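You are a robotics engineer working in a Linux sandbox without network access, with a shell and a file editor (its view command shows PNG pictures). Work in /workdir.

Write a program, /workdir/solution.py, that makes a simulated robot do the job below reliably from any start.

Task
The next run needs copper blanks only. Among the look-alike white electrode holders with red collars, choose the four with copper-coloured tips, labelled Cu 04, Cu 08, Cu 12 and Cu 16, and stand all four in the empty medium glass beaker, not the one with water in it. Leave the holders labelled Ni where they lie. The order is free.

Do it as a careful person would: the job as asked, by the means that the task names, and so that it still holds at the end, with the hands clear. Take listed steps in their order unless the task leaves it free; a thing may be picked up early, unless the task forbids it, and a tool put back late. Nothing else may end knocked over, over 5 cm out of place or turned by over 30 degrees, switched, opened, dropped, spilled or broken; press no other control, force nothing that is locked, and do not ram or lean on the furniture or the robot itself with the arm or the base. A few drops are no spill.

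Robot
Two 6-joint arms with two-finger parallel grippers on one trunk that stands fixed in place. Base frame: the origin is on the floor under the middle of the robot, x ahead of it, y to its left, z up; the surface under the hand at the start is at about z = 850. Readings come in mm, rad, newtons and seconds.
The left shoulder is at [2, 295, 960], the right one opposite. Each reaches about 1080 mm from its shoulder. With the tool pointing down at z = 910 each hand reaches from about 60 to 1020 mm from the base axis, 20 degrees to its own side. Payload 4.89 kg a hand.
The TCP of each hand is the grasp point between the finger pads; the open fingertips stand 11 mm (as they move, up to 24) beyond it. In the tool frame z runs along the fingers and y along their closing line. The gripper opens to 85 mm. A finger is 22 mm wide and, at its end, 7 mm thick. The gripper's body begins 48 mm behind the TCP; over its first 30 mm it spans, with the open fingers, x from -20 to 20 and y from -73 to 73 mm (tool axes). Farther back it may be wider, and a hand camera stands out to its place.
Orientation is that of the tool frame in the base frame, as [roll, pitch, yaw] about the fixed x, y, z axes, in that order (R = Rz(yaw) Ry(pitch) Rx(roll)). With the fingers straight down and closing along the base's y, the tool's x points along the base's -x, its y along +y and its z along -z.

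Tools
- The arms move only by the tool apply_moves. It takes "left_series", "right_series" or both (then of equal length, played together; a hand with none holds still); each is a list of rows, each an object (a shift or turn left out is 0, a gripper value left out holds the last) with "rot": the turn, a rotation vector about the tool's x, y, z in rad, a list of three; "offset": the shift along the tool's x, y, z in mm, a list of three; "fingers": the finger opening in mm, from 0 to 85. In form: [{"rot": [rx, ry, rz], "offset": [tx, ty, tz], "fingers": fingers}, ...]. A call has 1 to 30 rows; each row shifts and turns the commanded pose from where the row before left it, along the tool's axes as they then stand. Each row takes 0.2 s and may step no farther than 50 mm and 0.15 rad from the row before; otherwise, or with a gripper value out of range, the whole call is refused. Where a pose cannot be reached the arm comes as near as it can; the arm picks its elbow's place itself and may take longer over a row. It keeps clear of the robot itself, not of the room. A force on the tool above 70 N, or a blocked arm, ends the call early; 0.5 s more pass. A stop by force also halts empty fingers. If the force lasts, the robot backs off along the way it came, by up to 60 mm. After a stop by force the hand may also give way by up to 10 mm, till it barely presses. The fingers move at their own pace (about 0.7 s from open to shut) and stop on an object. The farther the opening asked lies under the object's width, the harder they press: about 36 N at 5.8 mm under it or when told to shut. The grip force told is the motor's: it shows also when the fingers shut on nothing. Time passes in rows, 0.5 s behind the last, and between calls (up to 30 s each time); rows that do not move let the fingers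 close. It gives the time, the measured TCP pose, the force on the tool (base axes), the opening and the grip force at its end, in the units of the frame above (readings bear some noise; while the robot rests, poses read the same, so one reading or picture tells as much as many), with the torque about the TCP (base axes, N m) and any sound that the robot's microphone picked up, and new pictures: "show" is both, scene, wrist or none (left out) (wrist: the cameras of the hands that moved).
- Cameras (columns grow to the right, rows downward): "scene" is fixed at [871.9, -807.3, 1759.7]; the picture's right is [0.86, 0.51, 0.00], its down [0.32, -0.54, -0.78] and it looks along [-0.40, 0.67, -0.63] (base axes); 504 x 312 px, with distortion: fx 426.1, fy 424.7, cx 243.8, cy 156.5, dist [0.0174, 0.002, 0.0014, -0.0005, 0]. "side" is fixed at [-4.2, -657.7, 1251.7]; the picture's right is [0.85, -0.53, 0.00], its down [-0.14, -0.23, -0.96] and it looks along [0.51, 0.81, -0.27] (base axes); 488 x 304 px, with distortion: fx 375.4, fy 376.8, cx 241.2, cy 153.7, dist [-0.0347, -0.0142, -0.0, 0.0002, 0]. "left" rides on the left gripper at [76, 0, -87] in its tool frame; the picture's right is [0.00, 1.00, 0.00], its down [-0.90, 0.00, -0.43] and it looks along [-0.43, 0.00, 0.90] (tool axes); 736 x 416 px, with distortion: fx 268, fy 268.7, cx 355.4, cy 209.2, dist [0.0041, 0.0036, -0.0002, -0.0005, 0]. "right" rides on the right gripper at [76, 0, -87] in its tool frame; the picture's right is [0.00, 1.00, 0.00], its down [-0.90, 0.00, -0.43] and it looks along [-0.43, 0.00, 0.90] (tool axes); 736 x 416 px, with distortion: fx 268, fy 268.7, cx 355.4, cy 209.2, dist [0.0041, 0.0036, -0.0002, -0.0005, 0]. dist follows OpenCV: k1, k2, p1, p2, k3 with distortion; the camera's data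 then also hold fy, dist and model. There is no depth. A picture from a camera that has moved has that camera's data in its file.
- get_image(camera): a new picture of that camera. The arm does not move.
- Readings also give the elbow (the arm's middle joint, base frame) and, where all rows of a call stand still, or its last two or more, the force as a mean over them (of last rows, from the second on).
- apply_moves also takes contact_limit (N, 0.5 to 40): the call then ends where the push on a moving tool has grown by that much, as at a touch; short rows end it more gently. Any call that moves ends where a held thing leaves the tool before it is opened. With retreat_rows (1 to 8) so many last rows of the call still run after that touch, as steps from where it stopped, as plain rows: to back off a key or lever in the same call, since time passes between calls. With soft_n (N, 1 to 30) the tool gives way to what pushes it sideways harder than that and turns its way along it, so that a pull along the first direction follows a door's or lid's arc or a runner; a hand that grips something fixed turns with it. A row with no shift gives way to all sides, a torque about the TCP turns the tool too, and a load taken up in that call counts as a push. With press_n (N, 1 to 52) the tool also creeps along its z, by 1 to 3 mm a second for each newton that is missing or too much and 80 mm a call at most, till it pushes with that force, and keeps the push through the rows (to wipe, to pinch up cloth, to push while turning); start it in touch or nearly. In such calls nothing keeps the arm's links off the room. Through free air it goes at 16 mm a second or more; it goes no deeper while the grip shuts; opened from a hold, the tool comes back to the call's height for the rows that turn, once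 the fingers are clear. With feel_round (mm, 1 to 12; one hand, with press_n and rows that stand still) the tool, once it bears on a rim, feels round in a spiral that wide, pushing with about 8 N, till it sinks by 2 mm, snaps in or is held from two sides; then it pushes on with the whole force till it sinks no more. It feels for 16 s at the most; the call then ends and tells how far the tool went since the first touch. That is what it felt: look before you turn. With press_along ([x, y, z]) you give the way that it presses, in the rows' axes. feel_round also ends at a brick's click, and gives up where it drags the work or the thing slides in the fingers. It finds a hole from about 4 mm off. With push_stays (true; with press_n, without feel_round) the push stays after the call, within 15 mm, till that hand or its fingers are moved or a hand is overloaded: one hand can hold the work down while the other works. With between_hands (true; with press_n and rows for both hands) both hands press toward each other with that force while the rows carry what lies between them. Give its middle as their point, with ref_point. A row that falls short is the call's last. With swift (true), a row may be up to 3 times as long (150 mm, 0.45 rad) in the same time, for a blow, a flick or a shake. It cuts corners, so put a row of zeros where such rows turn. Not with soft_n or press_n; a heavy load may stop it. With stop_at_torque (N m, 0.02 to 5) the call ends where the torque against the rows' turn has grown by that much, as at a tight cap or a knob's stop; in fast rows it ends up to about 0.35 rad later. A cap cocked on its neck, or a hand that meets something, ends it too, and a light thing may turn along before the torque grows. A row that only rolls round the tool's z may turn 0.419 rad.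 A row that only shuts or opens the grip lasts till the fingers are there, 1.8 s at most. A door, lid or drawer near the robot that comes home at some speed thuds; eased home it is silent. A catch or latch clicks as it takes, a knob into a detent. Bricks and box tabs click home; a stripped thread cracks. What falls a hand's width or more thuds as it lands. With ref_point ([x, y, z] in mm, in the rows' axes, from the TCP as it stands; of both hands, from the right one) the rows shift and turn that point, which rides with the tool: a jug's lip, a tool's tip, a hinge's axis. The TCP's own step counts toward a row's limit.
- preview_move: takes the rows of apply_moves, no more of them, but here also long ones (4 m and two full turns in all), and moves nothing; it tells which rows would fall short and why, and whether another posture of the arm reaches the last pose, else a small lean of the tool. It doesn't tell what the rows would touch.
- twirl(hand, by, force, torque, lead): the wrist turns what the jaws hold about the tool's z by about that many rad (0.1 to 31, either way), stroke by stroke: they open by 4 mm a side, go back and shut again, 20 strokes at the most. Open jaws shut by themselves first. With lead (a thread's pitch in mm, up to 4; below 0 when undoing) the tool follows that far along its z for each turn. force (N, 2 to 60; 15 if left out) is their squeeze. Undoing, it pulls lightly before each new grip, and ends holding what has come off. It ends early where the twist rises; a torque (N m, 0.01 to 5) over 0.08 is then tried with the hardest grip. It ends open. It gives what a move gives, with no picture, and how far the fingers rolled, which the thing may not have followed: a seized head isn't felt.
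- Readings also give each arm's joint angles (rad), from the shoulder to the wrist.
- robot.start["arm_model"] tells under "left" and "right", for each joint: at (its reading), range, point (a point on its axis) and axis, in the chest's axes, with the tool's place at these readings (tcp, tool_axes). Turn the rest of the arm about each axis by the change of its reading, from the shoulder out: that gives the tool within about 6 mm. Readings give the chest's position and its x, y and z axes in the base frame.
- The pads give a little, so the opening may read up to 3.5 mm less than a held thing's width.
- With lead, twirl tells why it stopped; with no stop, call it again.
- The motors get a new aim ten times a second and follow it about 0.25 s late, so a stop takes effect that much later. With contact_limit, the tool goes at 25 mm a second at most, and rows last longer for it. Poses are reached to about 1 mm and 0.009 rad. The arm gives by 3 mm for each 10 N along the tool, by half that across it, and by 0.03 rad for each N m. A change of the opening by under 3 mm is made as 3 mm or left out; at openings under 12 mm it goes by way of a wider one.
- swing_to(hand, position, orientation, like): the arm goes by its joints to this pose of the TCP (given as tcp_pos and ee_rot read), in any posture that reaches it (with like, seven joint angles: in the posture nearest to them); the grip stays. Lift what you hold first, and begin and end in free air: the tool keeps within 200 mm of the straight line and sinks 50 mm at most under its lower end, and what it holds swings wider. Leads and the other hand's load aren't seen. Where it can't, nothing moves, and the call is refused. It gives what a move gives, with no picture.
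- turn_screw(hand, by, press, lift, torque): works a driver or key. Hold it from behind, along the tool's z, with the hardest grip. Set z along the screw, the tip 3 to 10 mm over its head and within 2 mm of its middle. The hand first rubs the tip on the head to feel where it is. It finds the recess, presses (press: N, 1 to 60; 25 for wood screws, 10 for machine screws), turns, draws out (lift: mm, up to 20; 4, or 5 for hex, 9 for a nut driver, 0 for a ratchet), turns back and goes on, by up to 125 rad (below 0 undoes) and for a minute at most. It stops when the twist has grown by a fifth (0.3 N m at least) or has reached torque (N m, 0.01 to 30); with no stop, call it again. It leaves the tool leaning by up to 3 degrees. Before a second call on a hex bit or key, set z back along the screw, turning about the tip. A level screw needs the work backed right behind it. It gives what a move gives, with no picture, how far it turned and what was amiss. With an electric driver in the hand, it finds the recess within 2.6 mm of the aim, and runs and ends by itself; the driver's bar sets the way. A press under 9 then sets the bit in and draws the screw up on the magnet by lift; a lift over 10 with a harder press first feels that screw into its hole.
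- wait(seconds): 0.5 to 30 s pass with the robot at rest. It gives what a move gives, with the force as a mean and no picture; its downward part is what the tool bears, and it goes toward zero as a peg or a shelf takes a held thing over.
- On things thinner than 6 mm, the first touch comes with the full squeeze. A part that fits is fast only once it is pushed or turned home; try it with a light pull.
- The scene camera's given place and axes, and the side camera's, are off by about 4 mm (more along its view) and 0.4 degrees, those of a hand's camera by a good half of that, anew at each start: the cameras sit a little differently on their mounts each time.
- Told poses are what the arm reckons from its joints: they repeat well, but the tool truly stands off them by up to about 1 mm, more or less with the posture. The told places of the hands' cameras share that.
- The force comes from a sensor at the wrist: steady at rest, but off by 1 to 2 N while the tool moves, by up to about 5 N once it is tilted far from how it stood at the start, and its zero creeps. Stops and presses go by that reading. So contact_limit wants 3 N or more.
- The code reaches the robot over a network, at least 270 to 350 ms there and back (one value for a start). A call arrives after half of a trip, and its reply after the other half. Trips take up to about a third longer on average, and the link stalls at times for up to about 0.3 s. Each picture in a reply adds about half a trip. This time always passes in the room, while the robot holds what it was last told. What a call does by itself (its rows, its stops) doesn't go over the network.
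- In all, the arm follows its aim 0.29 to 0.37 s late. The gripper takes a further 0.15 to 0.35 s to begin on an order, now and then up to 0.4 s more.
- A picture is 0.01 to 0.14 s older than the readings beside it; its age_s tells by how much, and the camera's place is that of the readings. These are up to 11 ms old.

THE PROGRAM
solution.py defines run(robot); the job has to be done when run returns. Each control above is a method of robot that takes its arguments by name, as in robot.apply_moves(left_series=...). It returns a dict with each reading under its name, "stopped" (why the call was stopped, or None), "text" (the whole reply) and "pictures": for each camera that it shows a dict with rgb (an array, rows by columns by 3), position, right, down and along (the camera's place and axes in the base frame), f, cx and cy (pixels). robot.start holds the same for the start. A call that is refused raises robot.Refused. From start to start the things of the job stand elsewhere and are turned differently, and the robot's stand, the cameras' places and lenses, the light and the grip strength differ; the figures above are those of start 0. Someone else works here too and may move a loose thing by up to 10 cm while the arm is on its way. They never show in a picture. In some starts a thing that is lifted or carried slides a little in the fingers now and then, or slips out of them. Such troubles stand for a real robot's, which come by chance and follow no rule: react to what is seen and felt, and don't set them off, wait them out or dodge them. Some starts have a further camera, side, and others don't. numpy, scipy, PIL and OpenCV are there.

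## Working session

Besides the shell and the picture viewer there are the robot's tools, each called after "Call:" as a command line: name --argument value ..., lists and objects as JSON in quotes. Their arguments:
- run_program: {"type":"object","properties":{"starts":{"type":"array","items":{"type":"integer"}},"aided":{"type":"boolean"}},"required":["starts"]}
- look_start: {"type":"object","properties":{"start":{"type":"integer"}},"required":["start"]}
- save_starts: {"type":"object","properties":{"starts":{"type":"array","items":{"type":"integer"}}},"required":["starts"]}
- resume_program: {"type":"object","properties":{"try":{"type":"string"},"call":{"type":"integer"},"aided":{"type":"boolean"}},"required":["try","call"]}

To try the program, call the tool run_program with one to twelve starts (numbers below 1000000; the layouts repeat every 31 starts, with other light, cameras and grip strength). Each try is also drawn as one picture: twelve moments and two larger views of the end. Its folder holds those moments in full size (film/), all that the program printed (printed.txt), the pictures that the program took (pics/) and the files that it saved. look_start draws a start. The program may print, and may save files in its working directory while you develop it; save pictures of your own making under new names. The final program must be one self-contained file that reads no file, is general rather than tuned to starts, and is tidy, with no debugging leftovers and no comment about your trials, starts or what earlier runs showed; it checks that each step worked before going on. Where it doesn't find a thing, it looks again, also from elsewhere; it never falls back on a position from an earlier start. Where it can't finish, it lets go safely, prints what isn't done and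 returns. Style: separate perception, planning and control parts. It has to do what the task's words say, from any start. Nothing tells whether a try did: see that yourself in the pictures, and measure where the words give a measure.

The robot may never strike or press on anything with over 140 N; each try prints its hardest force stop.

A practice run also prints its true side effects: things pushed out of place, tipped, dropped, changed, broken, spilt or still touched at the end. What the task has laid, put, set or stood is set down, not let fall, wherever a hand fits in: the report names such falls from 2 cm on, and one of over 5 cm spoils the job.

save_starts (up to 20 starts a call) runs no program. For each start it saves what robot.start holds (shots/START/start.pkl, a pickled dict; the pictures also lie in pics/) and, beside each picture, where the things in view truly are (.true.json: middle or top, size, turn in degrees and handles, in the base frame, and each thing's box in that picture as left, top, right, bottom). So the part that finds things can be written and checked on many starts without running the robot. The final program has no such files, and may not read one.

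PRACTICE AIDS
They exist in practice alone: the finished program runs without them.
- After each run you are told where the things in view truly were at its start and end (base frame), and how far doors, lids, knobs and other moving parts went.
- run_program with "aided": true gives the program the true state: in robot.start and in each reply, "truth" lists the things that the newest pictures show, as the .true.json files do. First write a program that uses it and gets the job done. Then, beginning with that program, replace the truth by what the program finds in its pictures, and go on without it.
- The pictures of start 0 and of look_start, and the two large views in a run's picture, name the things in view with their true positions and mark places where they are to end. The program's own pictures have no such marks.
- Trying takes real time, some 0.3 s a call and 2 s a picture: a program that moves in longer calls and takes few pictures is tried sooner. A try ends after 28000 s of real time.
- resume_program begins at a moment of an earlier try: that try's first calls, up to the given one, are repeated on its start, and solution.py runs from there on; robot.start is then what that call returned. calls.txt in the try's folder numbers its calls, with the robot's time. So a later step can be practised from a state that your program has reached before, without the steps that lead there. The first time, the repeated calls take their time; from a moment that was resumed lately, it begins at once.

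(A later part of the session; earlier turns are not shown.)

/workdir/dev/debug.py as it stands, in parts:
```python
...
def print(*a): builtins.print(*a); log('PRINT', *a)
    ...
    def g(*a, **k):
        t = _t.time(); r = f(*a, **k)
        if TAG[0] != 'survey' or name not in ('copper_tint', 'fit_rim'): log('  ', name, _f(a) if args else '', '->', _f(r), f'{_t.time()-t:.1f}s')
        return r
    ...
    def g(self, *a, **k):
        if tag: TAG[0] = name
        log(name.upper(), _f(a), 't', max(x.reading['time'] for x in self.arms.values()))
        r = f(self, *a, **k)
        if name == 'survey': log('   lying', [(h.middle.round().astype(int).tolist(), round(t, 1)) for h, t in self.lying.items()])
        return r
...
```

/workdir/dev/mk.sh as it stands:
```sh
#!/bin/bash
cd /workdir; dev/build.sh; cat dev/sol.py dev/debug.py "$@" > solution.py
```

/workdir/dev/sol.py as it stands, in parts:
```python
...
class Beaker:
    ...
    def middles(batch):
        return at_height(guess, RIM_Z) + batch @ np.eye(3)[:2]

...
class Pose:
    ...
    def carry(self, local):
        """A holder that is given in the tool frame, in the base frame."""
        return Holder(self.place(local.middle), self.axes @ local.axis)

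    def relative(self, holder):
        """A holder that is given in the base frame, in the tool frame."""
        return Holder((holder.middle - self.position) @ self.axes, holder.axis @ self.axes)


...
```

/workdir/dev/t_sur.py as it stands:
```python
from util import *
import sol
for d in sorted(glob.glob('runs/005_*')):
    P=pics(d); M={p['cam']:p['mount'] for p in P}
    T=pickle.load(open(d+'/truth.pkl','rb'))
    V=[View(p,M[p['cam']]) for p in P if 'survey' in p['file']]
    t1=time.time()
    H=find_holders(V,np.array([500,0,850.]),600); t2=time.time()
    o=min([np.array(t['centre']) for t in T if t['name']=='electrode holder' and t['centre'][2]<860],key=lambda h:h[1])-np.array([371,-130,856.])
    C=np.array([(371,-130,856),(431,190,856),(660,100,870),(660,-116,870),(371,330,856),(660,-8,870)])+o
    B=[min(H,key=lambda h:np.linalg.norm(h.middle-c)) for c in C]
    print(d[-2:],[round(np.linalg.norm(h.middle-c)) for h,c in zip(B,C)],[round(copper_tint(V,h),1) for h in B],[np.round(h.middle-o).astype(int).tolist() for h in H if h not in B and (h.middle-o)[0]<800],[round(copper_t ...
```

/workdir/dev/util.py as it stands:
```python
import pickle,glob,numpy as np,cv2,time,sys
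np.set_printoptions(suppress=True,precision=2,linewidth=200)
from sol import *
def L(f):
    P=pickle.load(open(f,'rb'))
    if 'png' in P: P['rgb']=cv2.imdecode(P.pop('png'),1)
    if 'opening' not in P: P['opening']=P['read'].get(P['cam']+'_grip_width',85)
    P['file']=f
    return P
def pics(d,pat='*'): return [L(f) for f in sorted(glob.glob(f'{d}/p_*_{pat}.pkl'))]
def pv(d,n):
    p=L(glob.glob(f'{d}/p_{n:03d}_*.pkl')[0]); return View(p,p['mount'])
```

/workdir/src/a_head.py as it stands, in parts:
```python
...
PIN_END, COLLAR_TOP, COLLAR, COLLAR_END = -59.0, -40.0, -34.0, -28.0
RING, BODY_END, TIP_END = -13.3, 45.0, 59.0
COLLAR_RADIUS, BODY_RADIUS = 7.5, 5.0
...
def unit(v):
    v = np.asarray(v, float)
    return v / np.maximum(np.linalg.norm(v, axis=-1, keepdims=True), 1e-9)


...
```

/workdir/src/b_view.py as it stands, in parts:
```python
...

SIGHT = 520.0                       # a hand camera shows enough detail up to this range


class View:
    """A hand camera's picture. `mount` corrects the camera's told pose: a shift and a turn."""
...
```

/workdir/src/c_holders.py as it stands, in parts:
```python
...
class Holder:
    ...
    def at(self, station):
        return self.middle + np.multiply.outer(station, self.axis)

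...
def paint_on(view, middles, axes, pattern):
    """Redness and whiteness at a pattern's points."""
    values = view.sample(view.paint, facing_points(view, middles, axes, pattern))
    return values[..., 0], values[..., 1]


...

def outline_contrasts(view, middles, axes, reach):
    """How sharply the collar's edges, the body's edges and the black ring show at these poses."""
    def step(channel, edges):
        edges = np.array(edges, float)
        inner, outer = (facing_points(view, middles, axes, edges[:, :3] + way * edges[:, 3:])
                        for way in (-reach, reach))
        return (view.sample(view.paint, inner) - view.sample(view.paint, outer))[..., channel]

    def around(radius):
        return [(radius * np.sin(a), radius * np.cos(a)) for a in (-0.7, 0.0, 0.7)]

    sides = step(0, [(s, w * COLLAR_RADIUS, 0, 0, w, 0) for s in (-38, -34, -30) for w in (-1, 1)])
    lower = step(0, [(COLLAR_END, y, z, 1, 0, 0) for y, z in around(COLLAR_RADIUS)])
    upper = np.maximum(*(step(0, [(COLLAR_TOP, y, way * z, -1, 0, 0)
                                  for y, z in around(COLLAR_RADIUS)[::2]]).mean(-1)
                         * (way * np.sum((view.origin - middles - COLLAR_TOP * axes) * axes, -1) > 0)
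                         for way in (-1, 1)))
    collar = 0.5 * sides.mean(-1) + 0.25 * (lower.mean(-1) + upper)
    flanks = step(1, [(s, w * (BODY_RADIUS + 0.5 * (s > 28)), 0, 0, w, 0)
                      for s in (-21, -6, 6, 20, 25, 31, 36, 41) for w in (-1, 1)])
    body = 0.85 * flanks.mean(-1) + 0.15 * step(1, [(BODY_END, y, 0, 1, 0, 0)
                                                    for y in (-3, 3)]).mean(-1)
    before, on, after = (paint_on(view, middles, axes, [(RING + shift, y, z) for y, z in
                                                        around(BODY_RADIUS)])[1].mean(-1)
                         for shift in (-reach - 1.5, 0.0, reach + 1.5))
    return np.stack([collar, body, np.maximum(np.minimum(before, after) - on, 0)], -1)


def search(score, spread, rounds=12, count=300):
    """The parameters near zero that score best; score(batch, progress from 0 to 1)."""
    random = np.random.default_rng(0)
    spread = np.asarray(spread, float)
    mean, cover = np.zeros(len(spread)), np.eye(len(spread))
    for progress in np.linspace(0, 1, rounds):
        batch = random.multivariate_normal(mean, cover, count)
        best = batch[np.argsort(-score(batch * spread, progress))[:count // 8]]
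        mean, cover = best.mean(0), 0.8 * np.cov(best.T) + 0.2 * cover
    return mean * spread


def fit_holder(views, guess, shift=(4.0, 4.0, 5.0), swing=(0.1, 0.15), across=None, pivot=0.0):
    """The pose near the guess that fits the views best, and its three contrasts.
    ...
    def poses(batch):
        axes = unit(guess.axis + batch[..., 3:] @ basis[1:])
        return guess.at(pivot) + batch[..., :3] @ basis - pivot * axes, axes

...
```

Call:
run_program --starts '[0,46]' --aided true

```text
start 0: the program ran to its end; ended at 444 s after 227 calls; force stops 0; side effects: none; picture: runs/006_start0/film.png
truly, at the start (base frame, mm): electrode holder middle [431.0, 190.0, 856.0], turned -90.0 degrees; medium beaker middle [496.0, 49.0, 898.0], turned 55.0 degrees; electrode holder middle [371.0, -130.0, 856.0], turned -90.0 degrees; electrode holder middle [660.0, 100.0, 870.0], turned -90.0 degrees; electrode holder middle [660.0, -116.0, 870.0], turned -90.0 degrees; red crocodile clip middle [471.0, -221.0, 855.0], turned 0.0 degrees; paper strip middle [647.0, -68.0, 850.0], its own corners [[619.0, 204.0, 850.0], [618.0, -341.0, 850.0], [676.0, -341.0, 850.0], [677.0, 204.0, 850.0]], 100% lying open; electrode holder middle [371.0, 330.0, 856.0], turned -90.0 degrees; electrode holder middle [660.0, -8.0, 870.0], turned -90.0 degrees
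truly, at the end (base frame, mm): electrode holder middle [499.0, 53.0, 913.0], turned 16.0 degrees; medium beaker middle [495.0, 46.0, 898.0], turned 53.0 degrees; electrode holder middle [511.0, 51.0, 912.0], turned -150.0 degrees; electrode holder middle [477.0, 58.0, 913.0], turned 137.0 degrees; electrode holder middle [495.0, 27.0, 912.0], turned 106.0 degrees; electrode holder middle [371.0, 330.0, 856.0], turned -90.0 degrees; red crocodile clip middle [471.0, -221.0, 855.0], turned 0.0 degrees; red lead middle [545.0, -412.0, 852.0]
truly, parts that move: stirring speed knob turns from 0 (shut) to 280 (open) degrees: 0 at the start, 0 to 0 on the way, 0 at the end; heat knob turns from 0 (shut) to 280 (open) degrees: 0 at the start, 0 to 0 on the way, 0 at the end; potentiostat power button slides from 0 (shut) to 2 (open) mm: -0 at the start, -0 to -0 on the way, -0 at the end; potentiostat run button slides from 0 (shut) to 2 (open) mm: -0 at the start, -0 to -0 on the way, -0 at the end
Done: 4 copper holders stand in the beaker.

start 46: the program ran to its end; ended at 555 s after 270 calls; force stops 0; side effects: none; picture: runs/006_start46/film.png
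truly, at the start (base frame, mm): electrode holder middle [481.0, 190.0, 856.0], turned -90.0 degrees; medium beaker middle [506.0, 127.0, 898.0], turned -81.0 degrees; electrode holder middle [421.0, -130.0, 856.0], turned -90.0 degrees; electrode holder middle [710.0, 100.0, 870.0], turned -90.0 degrees; electrode holder middle [710.0, -116.0, 870.0], turned -90.0 degrees; electrode holder middle [421.0, 330.0, 856.0], turned -90.0 degrees; red crocodile clip middle [521.0, -221.0, 855.0], turned 0.0 degrees; stirring speed knob middle [761.0, 357.0, 922.0], turned to 0.0 degrees (shut 0.0, open 280.0); purge tube connector middle [829.0, 380.0, 1019.0], turned -90.0 degrees; heat knob middle [761.0, 403.0, 922.0], turned to 0.0 degrees (shut 0.0, open 280.0); green crocodile clip middle [864.0, 328.0, 998.0], turned -90.0 degrees; electrode holder middle [710.0, -8.0, 870.0], turned -90.0 degrees; purge tube middle [864.0, 428.0, 1049.0]; cell cap middle [895.0, 380.0, 1024.0], turned -90.0 degrees
truly, at the end (base frame, mm): electrode holder middle [513.0, 132.0, 913.0], turned 137.0 degrees; medium beaker middle [506.0, 126.0, 898.0], turned -81.0 degrees; electrode holder middle [525.0, 127.0, 912.0], turned 173.0 degrees; electrode holder middle [487.0, 133.0, 913.0], turned 139.0 degrees; electrode holder middle [517.0, 113.0, 912.0], turned 147.0 degrees; electrode holder middle [421.0, 330.0, 856.0], turned -90.0 degrees; red crocodile clip middle [521.0, -221.0, 855.0], turned 0.0 degrees; red lead middle [595.0, -412.0, 852.0]
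truly, parts that move: stirring speed knob turns from 0 (shut) to 280 (open) degrees: 0 at the start, 0 to 0 on the way, 0 at the end; heat knob turns from 0 (shut) to 280 (open) degrees: 0 at the start, 0 to 0 on the way, 0 at the end; potentiostat power button slides from 0 (shut) to 2 (open) mm: -0 at the start, -0 to -0 on the way, -0 at the end; potentiostat run button slides from 0 (shut) to 2 (open) mm: -0 at the start, -0 to -0 on the way, -0 at the end
Done: 4 copper holders stand in the beaker.
```

```bash
cd /workdir; cut -c1-260 runs/006_start0/log.txt | grep -v '^   pic' | head -150
```

```text
SURVEY [] t 0.0
   fit_mount  -> [ 5.35  0.41 -1.61 -0.   -0.01  0.  ] 0.4s
   fit_mount  -> [ 0.83  0.97  7.14 -0.   -0.   -0.01] 0.5s
   find_holders  -> [H([372.  330.  856.4] [ 1.    0.01 -0.07]) H([432.5 190.2 855.1] [ 1.    0.01 -0.03]) H([836.8 -66.8 871.5] [-1.    0.01  0.  ]) H([ 371.  -128.8  856.9] [ 1.   -0.   -0.07]) H([ 659.4 -114.3  868.7] [ 0.94 -0.    0.33]) H([660.9 100.6 869
   find_rims  -> [[[495.71  49.58 945.  ] 0.52] [[720.74 445.9  945.  ] 0.13] [[ 425.24 -463.46  945.  ] 0.13] [[622.72 452.56 945.  ] 0.03]] 2.8s
   standing_holders  -> [] 0.0s
   lying [([372, 330, 856], 0.0), ([432, 190, 855], 10.7), ([837, -67, 871], 4.0), ([371, -129, 857], 15.0), ([659, -114, 869], 10.7), ([661, 101, 869], 12.2), ([659, -7, 870], 2.1), ([832, 40, 876], 1.8), ([837, 75, 872], 1.0), ([838, 110, 871], 0.9), ([829, 
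PICK [H([ 371.  -128.8  856.9] [ 1.   -0.   -0.07])] t 54.3
   plan_grasp  -> Grasp(hand='right', flip=1, tilt=0, station=0.0, opening=30.0) 0.2s
      T [('m', [496.0, 49.0, 898.0], 0)]
      T [('m', [496.0, 49.0, 898.0], 0)]
   find_rims  -> [[[494.23  50.42 945.  ] 0.25] [[ 427.62 -279.83  945.  ] 0.21] [[ 370.36 -296.36  945.  ] 0.11] [[365.14  42.11 945.  ] 0.08]] 0.2s
   find_holders  -> [H([ 370.9 -128.4  856.2] [ 1.   -0.   -0.04])] 0.5s
   copper_tint  -> 19.75 0.0s
   plan_grasp  -> Grasp(hand='right', flip=1, tilt=0, station=0.0, opening=30.0) 0.2s
   feel right [ 370.95 -128.38  905.5 ] False miss [ 0.15  0.78 -0.1 ] F [0.0, -0.1, 1.0] w 30.4
      T [('m', [496.0, 49.0, 898.0], 0)]
   feel right [ 370.77 -128.33  891.5 ] False miss [-0.07  0.43  0.3 ] F [-0.4, 0.1, 1.5] w 30.4
   feel right [ 370.77 -128.33  875.5 ] False miss [-0.67  0.43  0.  ] F [-1.0, -0.5, 0.8] w 30.4
   fingers right {'fingers': 0.0} 9.6 [-0.3, -0.6, 1.4]
HAND_OVER [right] t 96.4
   free_spot  -> [350. -30. 850.] 0.0s
      T [('m', [496.0, 49.0, 898.0], 0), ('e', [350.0, -30.0, 1035.0], 44)]
      T [('m', [496.0, 49.0, 898.0], 0), ('e', [350.0, -30.0, 1035.0], 44)]
   held right H([-0.6 -0.  19.7] [-1.    0.    0.02]) -> H([-1.3  0.6 20.2] [-1.    0.01  0.01]) world [ 350.56  -29.93 1034.64] w 9.6
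   feel left [ 346.23    5.79 1070.3 ] False miss [ 0.87 -0.09  0.1 ] F [-0.8, -0.2, 0.3] w 36.4
   fingers left {'fingers': 0.0} 14.8 [-0.7, -1.3, 1.4]
   fingers right {'fingers': 29.6} 29.9 [-0.9, 0.1, -0.1]
      T [('m', [496.0, 49.0, 898.0], 0), ('e', [350.0, -30.0, 1034.0], 44)]
      T [('m', [496.0, 49.0, 898.0], 0), ('e', [350.0, -30.0, 1034.0], 44)]
   held left H([-3.1  0.  50.5] [ 0. -0.  1.]) -> H([-2.5  1.1 50.2] [-0.01  0.01  1.  ]) world [ 350.07  -28.98 1034.13] w 14.3
STAND [left] t 125.2
      T [('m', [496.0, 49.0, 898.0], 0), ('e', [523.0, 110.0, 1048.0], 0)]
      T [('m', [496.0, 49.0, 898.0], 0), ('e', [523.0, -10.0, 1048.0], 1)]
   find_rims  -> [[[495.95  49.15 945.  ] 0.64] [[408.35 -78.7  945.  ] 0.13] [[544.87 -80.63 945.  ] 0.11] [[570.57 181.51 945.  ] 0.04]] 0.2s
   shows_rim [ 0.52 -0.83  0.  ] 0.73 True
   standing_holders  -> [] 0.0s
      T [('m', [496.0, 49.0, 898.0], 0), ('e', [523.0, -10.0, 1048.0], 1)]
   held left H([-2.5  1.1 50.2] [-0.01  0.01  1.  ]) -> H([-1.7  0.4 49.7] [0.02 0.   1.  ]) world [ 522.88   -9.33 1048.83] w 14.3
   plan_standing  -> P([506.8  48.9 961.9] z[-0.07 -0.   -1.  ] x[-1.    0.    0.07]) 0.2s
   room [6.56] collar/tip [12.    0.    3.89  0.  ] others []
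      T [('m', [496.0, 49.0, 898.0], 0), ('e', [517.0, 49.0, 1043.0], 5)]
   shows_rim [0.12 0.52 0.  ] 0.8 True
   feel left [508.59  48.85 981.86] False miss [-0.69 -0.25 -1.56] F [-0.4, 0.2, -0.4] w 14.0
      TEXT 148.5 stopped in row 15 (left hand): the force on the tool changed by as much as was asked; the commanded pose now lies on the row's line, as far along as the tool got
   feel left [506.41  48.85 956.95] True miss [ 0.09 -0.05  8.65] F [-0.1, 0.1, 0.4] w 14.0
   fingers left {'fingers': 20.0} 19.5 [-0.2, -0.1, 0.1]
      T [('m', [496.0, 49.0, 898.0], 0), ('e', [513.0, 51.0, 912.0], 12)]
      T [('m', [496.0, 49.0, 898.0], 0), ('e', [513.0, 51.0, 912.0], 12)]
   find_rims  -> [[[496.44  50.14 945.  ] 0.54] [[544.91 -80.46 945.  ] 0.06] [[543.66 178.61 945.  ] 0.06] [[421.15 176.96 945.  ] 0.00]] 0.2s
   shows_rim [-0.05 -1.7   0.  ] 0.49 True
   standing_holders  -> [H([512.9  50.6 911.9] [-0.22 -0.08 -0.97])] 0.0s
PICK [H([660.9 100.6 869.4] [ 0.94 -0.    0.33])] t 157.5
   plan_grasp  -> Grasp(hand='left', flip=1, tilt=0, station=-3.0, opening=30.0) 0.2s
      T [('m', [496.0, 49.0, 898.0], 0), ('e', [513.0, 51.0, 912.0], 12)]
      T [('m', [496.0, 49.0, 898.0], 0), ('e', [513.0, 51.0, 912.0], 12)]
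   find_rims  -> [[[820.18 234.58 945.  ] 0.26] [[768.24 -40.9  945.  ] 0.26] [[784.2   14.59 945.  ] 0.20] [[715.31  23.31 945.  ] 0.13]] 0.2s
   find_holders  -> [H([660.9 100.5 868.9] [ 0.95 -0.    0.32])] 0.6s
   copper_tint  -> 13.68 0.0s
   plan_grasp  -> Grasp(hand='left', flip=1, tilt=0, station=-3.0, opening=30.0) 0.2s
   feel left [658.04 100.46 908.95] False miss [ 0.06  0.34 -0.55] F [0.3, 0.3, 0.1] w 29.9
      T [('m', [496.0, 49.0, 898.0], 0), ('e', [513.0, 51.0, 912.0], 12)]
   feel left [657.77 100.36 894.71] False miss [-0.17 -0.36 -0.71] F [-0.2, 0.2, -0.2] w 29.9
   feel left [657.77 100.36 878.71] False miss [ 0.13 -0.26 -0.81] F [-0.1, 0.0, -0.4] w 29.9
   fingers left {'fingers': 0.0} 9.6 [0.0, 0.2, -0.4]
HAND_OVER [left] t 183.0
   free_spot  -> [350. -30. 850.] 0.0s
      T [('m', [496.0, 49.0, 898.0], 0), ('e', [513.0, 51.0, 912.0], 12), ('e', [349.0, -28.0, 1036.0], 54)]
      T [('m', [496.0, 49.0, 898.0], 0), ('e', [513.0, 51.0, 912.0], 12), ('e', [349.0, -28.0, 1035.0], 54)]
   held left H([-2.7  0.   9.2] [-0.94 -0.   -0.33]) -> H([-1.5  0.5  6.8] [-0.95  0.   -0.31]) world [ 348.78  -27.55 1036.34] w 8.8
   feel right [ 344.68  -68.24 1066.22] False miss [ 0.22 -0.26 -0.42] F [-0.3, -0.5, 0.8] w 35.6
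   fingers right {'fingers': 0.0} 14.0 [-0.9, -0.9, 0.3]
   fingers left {'fingers': 28.8} 28.3 [-1.1, -1.2, -0.2]
      T [('m', [496.0, 49.0, 898.0], 0), ('e', [513.0, 51.0, 912.0], 12), ('e', [349.0, -28.0, 1036.0], 54)]
      T [('m', [496.0, 49.0, 898.0], 0), ('e', [513.0, 51.0, 912.0], 12), ('e', [349.0, -28.0, 1036.0], 54)]
   held right H([-3.9  0.  50.4] [-0. -0.  1.]) -> H([-4.3  1.3 50.1] [-0.01 -0.    1.  ]) world [ 348.99  -26.85 1037.03] w 14.0
STAND [right] t 212.1
      T [('m', [496.0, 49.0, 898.0], 0), ('e', [513.0, 51.0, 912.0], 12), ('e', [527.0, -10.0, 1048.0], 0)]
      T [('m', [496.0, 49.0, 898.0], 0), ('e', [513.0, 51.0, 912.0], 12), ('e', [527.0, 110.0, 1048.0], 0)]
   find_rims  -> [[[495.82  51.05 945.  ] 0.64] [[544.15 -79.99 945.  ] 0.13] [[428.13 179.89 945.  ] 0.09] [[570.36 179.82 945.  ] 0.04]] 0.3s
   shows_rim [ 0.17 -0.    0.  ] 0.82 True
   standing_holders  -> [H([512.2  51.7 912. ] [-0.22 -0.07 -0.97])] 0.0s
      T [('m', [496.0, 49.0, 898.0], 0), ('e', [513.0, 51.0, 912.0], 12), ('e', [527.0, 110.0, 1048.0], 0)]
   held right H([-4.3  1.3 50.1] [-0.01 -0.    1.  ]) -> H([-2.1  1.9 49.4] [0.05 0.   1.  ]) world [ 523.82  111.74 1049.56] w 14.0
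   plan_standing  -> P([481.4  56.3 961.8] z[ 0.04 -0.01 -1.  ] x[ 0.94 -0.34  0.04]) 0.8s
   room [2.49] collar/tip [-18.     4.5  -10.38   1.73] others [array([24.,  3.,  3., -4.])]
      T [('m', [496.0, 49.0, 898.0], 0), ('e', [513.0, 51.0, 912.0], 12), ('e', [469.0, 61.0, 1042.0], 2)]
   shows_rim [-0.28 -1.05  0.  ] 0.78 True
   feel right [479.72  56.86 981.69] False miss [ 1.38  0.04 -0.69] F [0.6, -0.5, 1.4] w 14.0
      TEXT 239.8 stopped in row 17 (right hand): the force on the tool changed by as much as was asked; the commanded pose now lies on the row's line, as far along as the tool got
   feel right [481.77  56.11 956.79] True miss [0.23 1.09 7.81] F [0.3, 0.1, 1.7] w 14.0
   fingers right {'fingers': 20.0} 19.5 [0.3, 0.2, 1.2]
      T [('m', [496.0, 50.0, 898.0], 0), ('e', [512.0, 56.0, 912.0], 13), ('e', [478.0, 62.0, 913.0], 4)]
      T [('m', [496.0, 50.0, 898.0], 0), ('e', [512.0, 56.0, 912.0], 13), ('e', [478.0, 62.0, 913.0], 4)]
   find_rims  -> [[[494.79  52.15 945.  ] 0.67] [[457.94 -77.32 945.  ] 0.10] [[539.72 179.83 945.  ] 0.09] [[546.84 -77.5  945.  ] 0.02]] 0.2s
   shows_rim [ 0.1  -0.03  0.  ] 0.77 True
   standing_holders  -> [H([510.1  57.2 912. ] [-0.2  -0.14 -0.97]) H([476.5  62.  911.1] [ 0.02 -0.06 -1.  ])] 0.0s
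PICK [H([ 659.4 -114.3  868.7] [ 0.94 -0.    0.33])] t 252.3
   plan_grasp  -> Grasp(hand='right', flip=1, tilt=0, station=-3.0, opening=30.0) 0.2s
      T [('m', [496.0, 50.0, 898.0], 0), ('e', [512.0, 56.0, 912.0], 13), ('e', [478.0, 62.0, 913.0], 4)]
      T [('m', [496.0, 50.0, 898.0], 0), ('e', [512.0, 56.0, 912.0], 13), ('e', [478.0, 62.0, 913.0], 4)]
   find_rims  -> [[[766.68 -16.69 945.  ] 0.27] [[778.06  65.92 945.  ] 0.24] [[ 742.41 -227.4   945.  ] 0.24] [[ 767.09 -192.26  945.  ] 0.17]] 0.4s
   find_holders  -> [H([ 659.7 -114.5  869.1] [ 0.95 -0.    0.32])] 1.0s
   copper_tint  -> 21.18 0.0s
   plan_grasp  -> Grasp(hand='right', flip=1, tilt=0, station=-3.0, opening=30.0) 0.2s
   feel right [ 656.83 -114.5   909.13] False miss [-0.13  0.5  -0.33] F [0.4, 0.2, 1.3] w 29.6
      T [('m', [496.0, 50.0, 898.0], 0), ('e', [512.0, 56.0, 912.0], 13), ('e', [478.0, 62.0, 913.0], 4)]
   feel right [ 657.21 -114.62  894.35] False miss [ 0.39 -0.38 -0.95] F [0.0, 0.0, 1.4] w 29.6
   feel right [ 657.21 -114.62  878.35] False miss [-0.11  0.72 -0.65] F [0.2, -0.4, 1.3] w 29.6
   fingers right {'fingers': 0.0} 9.6 [0.5, -0.5, 1.6]
HAND_OVER [right] t 279.4
   free_spot  -> [350. -30. 850.] 0.0s
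      T [('m', [496.0, 50.0, 898.0], 0), ('e', [512.0, 56.0, 912.0], 13), ('e', [478.0, 62.0, 913.0], 4), ('e', [350.0, -32.0, 1036.0], 54)]
      T [('m', [496.0, 50.0, 898.0], 0), ('e', [512.0, 56.0, 912.0], 13), ('e', [478.0, 62.0, 913.0], 4), ('e', [350.0, -32.0, 1036.0], 54)]
   held right H([-2.9 -0.   9.4] [-0.95  0.   -0.32]) -> H([-2.8  0.4  8.5] [-0.94  0.01 -0.34]) world [ 349.93  -31.22 1035.84] w 9.6
   feel left [ 345.13   10.14 1064.69] False miss [-0.33 -0.44 -0.39] F [-1.1, -0.8, -0.1] w 36.4
   fingers left {'fingers': 0.0} 14.8 [-1.0, -1.7, 2.1]
   fingers right {'fingers': 29.6} 29.9 [-0.2, 0.1, 0.8]
      T [('m', [496.0, 50.0, 898.0], 0), ('e', [512.0, 56.0, 912.0], 13), ('e', [478.0, 62.0, 913.0], 4), ('e', [350.0, -31.0, 1035.0], 54)]
      T [('m', [496.0, 50.0, 898.0], 0), ('e', [512.0, 56.0, 912.0], 13), ('e', [478.0, 62.0, 913.0], 4), ('e', [350.0, -31.0, 1035.0], 54)]
   held left H([-4.4 -0.  49.9] [-0. -0.  1.]) -> H([-4.3  1.6 49.7] [0.   0.01 1.  ]) world [ 349.94  -29.94 1034.52] w 14.8
STAND [left] t 308.9
      T [('m', [496.0, 50.0, 898.0], 0), ('e', [512.0, 56.0, 912.0], 13), ('e', [478.0, 62.0, 913.0], 4), ('e', [524.0, 113.0, 1048.0], 1)]
      T [('m', [496.0, 50.0, 898.0], 0), ('e', [512.0, 56.0, 912.0], 13), ('e', [478.0, 62.0, 913.0], 4), ('e', [524.0, -8.0, 1048.0], 1)]
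   find_rims  -> [[[496.13  50.87 945.  ] 0.55] [[407.73 -78.05 945.  ] 0.13] [[410.32 185.28 945.  ] 0.08] [[554.15 -79.76 945.  ] 0.04]] 0.2s
   shows_rim [ 0.01 -0.04  0.  ] 0.51 True
   standing_holders  -> [H([511.3  56.  912. ] [-0.2  -0.14 -0.97]) H([477.9  60.9 911.1] [ 0.02 -0.09 -1.  ])] 0.0s
      T [('m', [496.0, 50.0, 898.0], 0), ('e', [512.0, 56.0, 912.0], 13), ('e', [478.0, 62.0, 913.0], 4), ('e', [524.0, -8.0, 1048.0], 1)]
   held left H([-4.3  1.6 49.7] [0.   0.01 1.  ]) -> H([-2.8  0.8 48.7] [0.05 0.   1.  ]) world [ 522.5    -6.93 1049.53] w 14.0
   plan_standing  -> P([493.2  35.3 961. ] z[ 0.    0.04 -1.  ] x[0.17 0.98 0.04]) 1.5s
   room [1.73] collar/tip [ -3.   -19.5   -1.59 -11.52] others [array([22., 10.,  3., -3.]), array([-19.,  13., -17.,   5.])]
      T [('m', [496.0, 50.0, 898.0], 0), ('e', [512.0, 56.0, 912.0], 13), ('e', [478.0, 62.0, 913.0], 4), ('e', [491.0, 23.0, 1042.0], 3)]
   shows_rim [1.2 1.2 0. ] 0.58 True
   feel left [492.9   33.61 980.93] False miss [-0.1   0.79 -1.13] F [-0.2, -0.2, -0.4] w 14.0
      TEXT 336.3 stopped in row 17 (left hand): the force on the tool changed by as much as was asked; the commanded pose now lies on the row's line, as far along as the tool got
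   feel left [493.28  35.76 956.03] True miss [-0.68 -0.36  7.17] F [0.0, -0.3, 0.5] w 14.0
   fingers left {'fingers': 20.0} 19.5 [0.0, -0.3, 0.0]
      T [('m', [495.0, 50.0, 898.0], 0), ('e', [511.0, 56.0, 912.0], 13), ('e', [478.0, 61.0, 913.0], 4), ('e', [494.0, 29.0, 913.0], 6)]
      T [('m', [495.0, 50.0, 898.0], 0), ('e', [511.0, 56.0, 912.0], 13), ('e', [478.0, 61.0, 913.0], 4), ('e', [494.0, 29.0, 913.0], 6)]
   find_rims  -> [[[495.25  50.57 945.  ] 0.54] [[425.7  180.47 945.  ] 0.07] [[445.77 -76.77 945.  ] 0.07] [[545.61 -84.51 945.  ] 0.06]] 0.2s
   shows_rim [ 0.08 -0.52  0.  ] 0.54 True
   standing_holders  -> [H([510.7  54.7 912. ] [-0.19 -0.14 -0.97]) H([492.3  28.5 911.2] [-0.09  0.06 -0.99]) H([476.8  60.  911.2] [ 0.02 -0.11 -0.99])] 0.0s
PICK [H([432.5 190.2 855.1] [ 1.    0.01 -0.03])] t 347.3
   plan_grasp  -> Grasp(hand='left', flip=1, tilt=0, station=0.0, opening=30.0) 0.2s
      T [('m', [495.0, 50.0, 898.0], 0), ('e', [511.0, 56.0, 912.0], 13), ('e', [478.0, 61.0, 913.0], 4), ('e', [494.0, 29.0, 913.0], 6)]
      T [('m', [495.0, 50.0, 898.0], 0), ('e', [511.0, 56.0, 912.0], 13), ('e', [478.0, 61.0, 913.0], 4), ('e', [494.0, 29.0, 913.0], 6)]
   find_rims  -> [[[496.01  50.35 945.  ] 0.38] [[442.44 106.25 945.  ] 0.20] [[393.29 362.68 945.  ] 0.17] [[444.52 358.17 945.  ] 0.06]] 0.4s
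   find_holders  -> [H([432.1 190.4 855.9] [ 1.   -0.   -0.04])] 0.5s
   copper_tint  -> 16.23 0.0s
   plan_grasp  -> Grasp(hand='left', flip=1, tilt=0, station=0.0, opening=30.0) 0.2s
```

View /workdir/runs/006_start0/film.png

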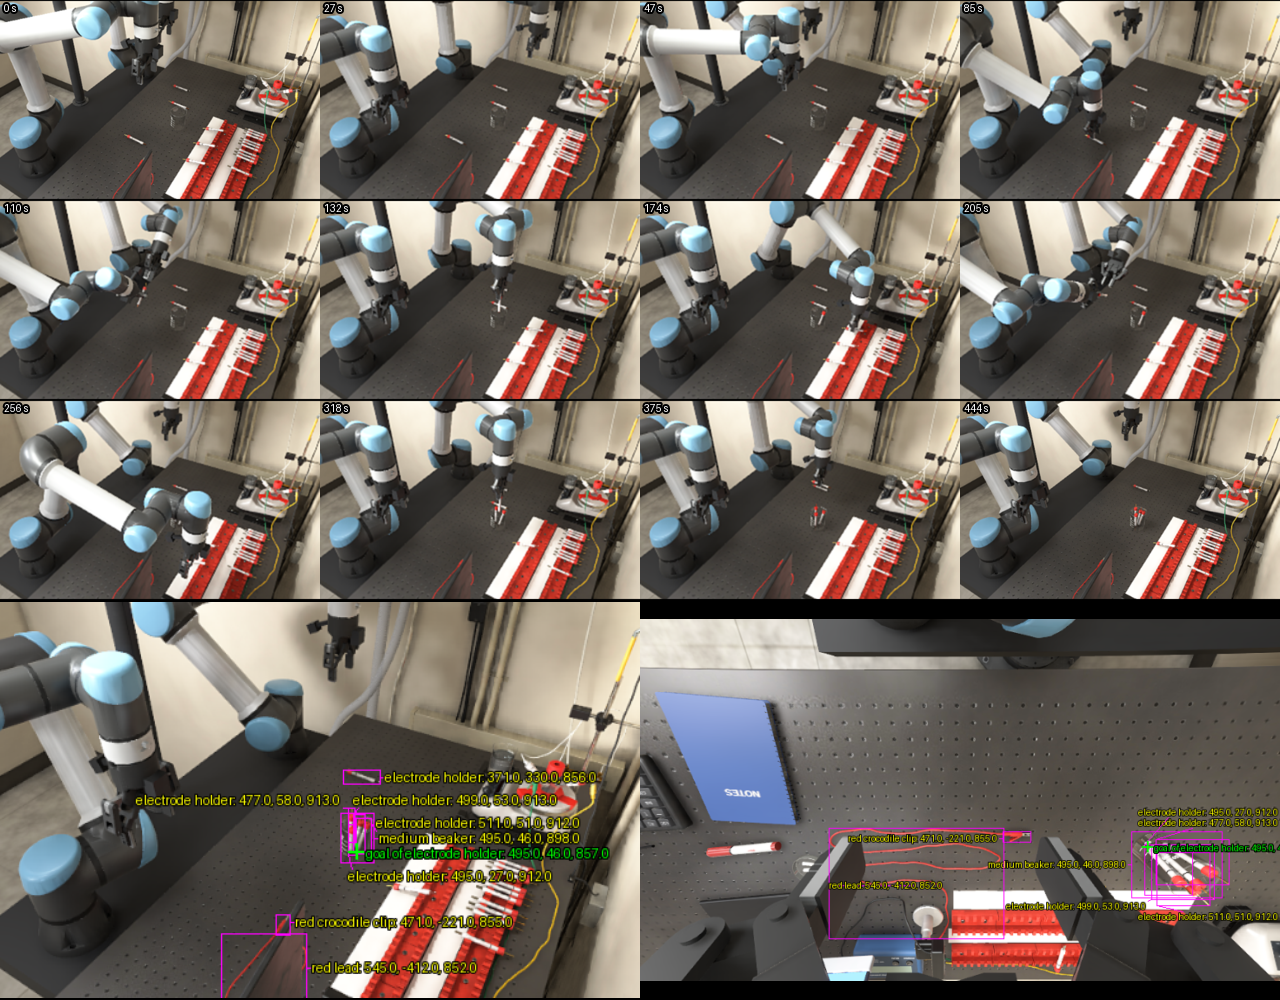

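```bash
cd /workdir && python3 - <<'E'
s=open('src/c_holders.py').read()
i=s.index('def outline_contrasts'); j=s.index('def search')
s=s[:i]+'''def outline_contrasts(view, middles, axes, reach):
    """How sharply the collar's edges, the body's edges and the black ring show at these poses."""
    mean = Holder(middles.reshape(-1, 3).mean(0), unit(axes.reshape(-1, 3).mean(0)))

    def paint(channel, pattern):
        return paint_on(view, middles, axes, pattern)[channel].mean(-1)

    def facing(station):
        """The cosine between the axis and the way to the camera."""
        return unit(view.origin - mean.at(station)) @ mean.axis

    def arc(station, radius, shift):
        """Points of a circle round the axis, moved along it by a length as the camera sees it."""
        along = shift / max(np.sqrt(1 - facing(station) ** 2), 0.35)
        return [(station + along, radius * np.sin(a), radius * np.cos(a)) for a in (-0.6, -0.3, 0.3, 0.6)]

    def flanks(channel, edges):
        inner, outer = ([(station, way * (radius + shift), 0) for station, radius in edges
                         for way in (-1, 1)] for shift in (-reach, reach))
        return paint(channel, inner) - paint(channel, outer)

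    def end(channel, station, radius, way):
        radius = -radius if way * facing(station) > 0 else radius
        return (paint(channel, arc(station, radius, -way * reach))
                - paint(channel, arc(station, radius, way * reach)))

    collar = (0.5 * flanks(RED, [(station, COLLAR_RADIUS) for station in (-38, -34, -30)])
              + 0.25 * end(RED, COLLAR_TOP, COLLAR_RADIUS, -1)
              + 0.25 * (paint(RED, arc(COLLAR_END, COLLAR_RADIUS, -reach))
                        - paint(RED, arc(COLLAR_END, COLLAR_RADIUS, reach))))
    body = (0.85 * flanks(WHITE, [(station, BODY_RADIUS + 0.5 * (station > 28))
                                  for station in (-21, -6, 6, 20, 25, 31, 36, 41)])
            + 0.15 * end(WHITE, BODY_END, BODY_RADIUS + 0.5, 1))
    before, on, after = (paint(WHITE, arc(RING, BODY_RADIUS, shift))
                         for shift in (-reach - 1.2, 0.0, reach + 1.2))
    return np.stack([collar, body, np.maximum(np.minimum(before, after) - on, 0)], -1)


'''+s[j:]
open('src/c_holders.py','w').write(s)
s=open('src/b_view.py').read()
s=s.replace('''up to this range
''','''up to this range
RED, WHITE = 0, 1                   # the channels of a view's paint
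''')
open('src/b_view.py','w').write(s)
E
dev/mk.sh; python3 dev/t_hand.py; python3 dev/t_sur.py
cat > dev/t_own.py <<'E'
from util import *
for d in sys.argv[1:]:
    P=pics(d)
    for i,p in enumerate(P):
        if 'stand' in p['file'] and 'hand_over' in P[i-1]['file']:
            T=Pose(*P[i-1]['pose']); h,c=fit_holder([View(q,q['mount']) for q in P[i-2:i]],T.carry(Holder(*P[i-1]['held'])),(4,.5,3),(.01,.06),T.axes[:,1],COLLAR); h=T.relative(h); row=[h.at(COLLAR),h.axis[:2]*100]
            for q in P[i:i+2]:
                T=Pose(*q['pose']); g,c=fit_holder([View(q,q['mount'])],T.carry(h),(4,.5,.3),(.01,.04),T.axes[:,1],COLLAR); g=T.relative(g); row+=['|',g.at(COLLAR),g.axis[:2]*100]
            print(*row)
E
python3 dev/t_own.py runs/006_*
```

```text
[('runs/004_start1', 'left'), ('runs/004_start1', 'right'), ('runs/004_start2', 'left')]
offer 
 [-1.63  0.3   0.93 -0.9   0.97  0.17  0.1 ] 
 [0.91 0.39 1.17 1.41 0.04 0.08 0.05] 
 [-3.21 -0.51 -0.81 -4.36  0.83  0.03  0.  ] 
 [-0.12  1.06  3.07  1.7   1.    0.3   0.19]
taken 
 [ 0.02  0.3   1.07 -0.75 -0.    0.49  0.61] 
 [0.81 0.85 0.82 0.64 0.   0.14 0.2 ] 
 [-1.46 -1.14 -0.24 -1.98 -0.    0.29  0.3 ] 
 [1.47 2.8  3.2  0.41 0.   0.71 0.94]
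own 
 [-1.56  0.36  2.39  0.8   0.77  0.34  0.55] 
 [2.47 0.83 4.72 0.73 0.11 0.15 0.11] 
 [-6.87 -1.24 -8.74 -0.36  0.61 -0.1   0.36] 
 [ 3.43  2.42 10.99  2.88  0.96  0.57  0.74]
40 [1, 2, 3, 2, 2, 3] [8.0, 9.1, 11.0, 7.8, 0.0, 2.1] [] [3.9, 0.9, 0.7, 3.6, 4.1, 2.1, 1.9, 1.7, 0.9, 0.0] 16.2
41 [3, 2, 3, 3, 1, 4] [11.1, 9.1, 7.7, 9.9, 0.0, 0.3] [[371, 317, 875]] [1.5, 1.9, 0.3, 3.6, 0.6, 0.2, 2.3, 0.7, 0.7, 2.9, 0.0] 17.3
42 [1, 2, 2, 2, 2, 2] [7.8, 9.2, 7.8, 9.7, 0.0, 0.3] [] [2.7, 0.5, 0.9, 0.6, 0.9, 1.0, 3.5, 1.8, 0.9, 2.2] 13.2
43 [1, 1, 4, 2, 1, 2] [11.8, 8.0, 10.5, 9.8, 0.0, 1.3] [] [3.9, 4.7, 1.8, 1.4, 3.3, 0.5, 2.7, 2.5, 5.2, 5.1] 17.9
44 [1, 1, 1, 3, 2, 1] [10.1, 8.9, 9.6, 8.8, 0.0, 1.8] [[371, 314, 875]] [0.9, 2.5, 0.8, 2.8, 1.0, 1.2, 1.8, 1.1, 3.5, 2.9, 0.0] 14.0
45 [1, 1, 1, 2, 1, 2] [9.1, 6.0, 11.0, 8.7, 0.0, 2.1] [] [1.3, 2.4, 3.3, 4.0, 0.2, 2.7, 1.3, 2.8, 3.0, 0.7] 13.8
46 [1, 1, 2, 2, 1, 8] [10.1, 8.2, 8.5, 7.0, 0.0, 0.2] [] [2.2, 2.5, 2.5] 11.8
48 [1, 2, 1, 3, 2, 3] [6.1, 9.9, 7.2, 9.1, 0.0, 2.6] [] [1.3, 3.4, 2.0, 0.3, 3.1, 2.1, 3.8, 3.1, -0.0] 14.1
[-1.81  0.8  16.01] [-1.35  0.98] | [-1.52  0.9  10.53] [0.46 0.21] | [-1.85  0.63 15.94] [-1.58  0.12]
[-3.99  1.43 16.46] [-1.69  0.31] | [-3.74  2.06 17.34] [-1.  -0.2] | [-3.79  1.81 17.08] [-1.63  0.22]
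[-4.64  0.52 15.58] [0.49 2.81] | [-4.35  0.16 15.2 ] [-0.16  1.47] | [-4.47  0.41 15.45] [0.45 0.48]
[-2.31  1.14 16.52] [0.27 0.33] | [-2.35  1.87 17.14] [ 0.68 -0.58] | [-1.87  0.93 14.54] [0.79 0.43]
[-4.22  1.03 16.22] [0.1  1.35] | [-3.93  0.67 17.39] [-0.31  1.03] | [-4.18  1.   16.81] [-0.49  0.31]
[-4.65 -0.72 17.18] [ 2.67 -0.43] | [-4.73 -0.42 18.32] [-1.5   0.06] | [-4.84 -0.13 18.54] [-2.39 -0.01]
[-2.33  0.98 16.49] [-0.69 -0.85] | [-2.64  0.86 16.78] [-0.7 -2. ] | [-2.3   0.95 16.76] [-0.42 -2.01]
[-3.76  1.29 16.2 ] [0.08 0.05] | [-3.97  0.82 16.49] [ 0.23 -0.86] | [-3.75  1.23 15.58] [-1.39 -0.9 ]
```

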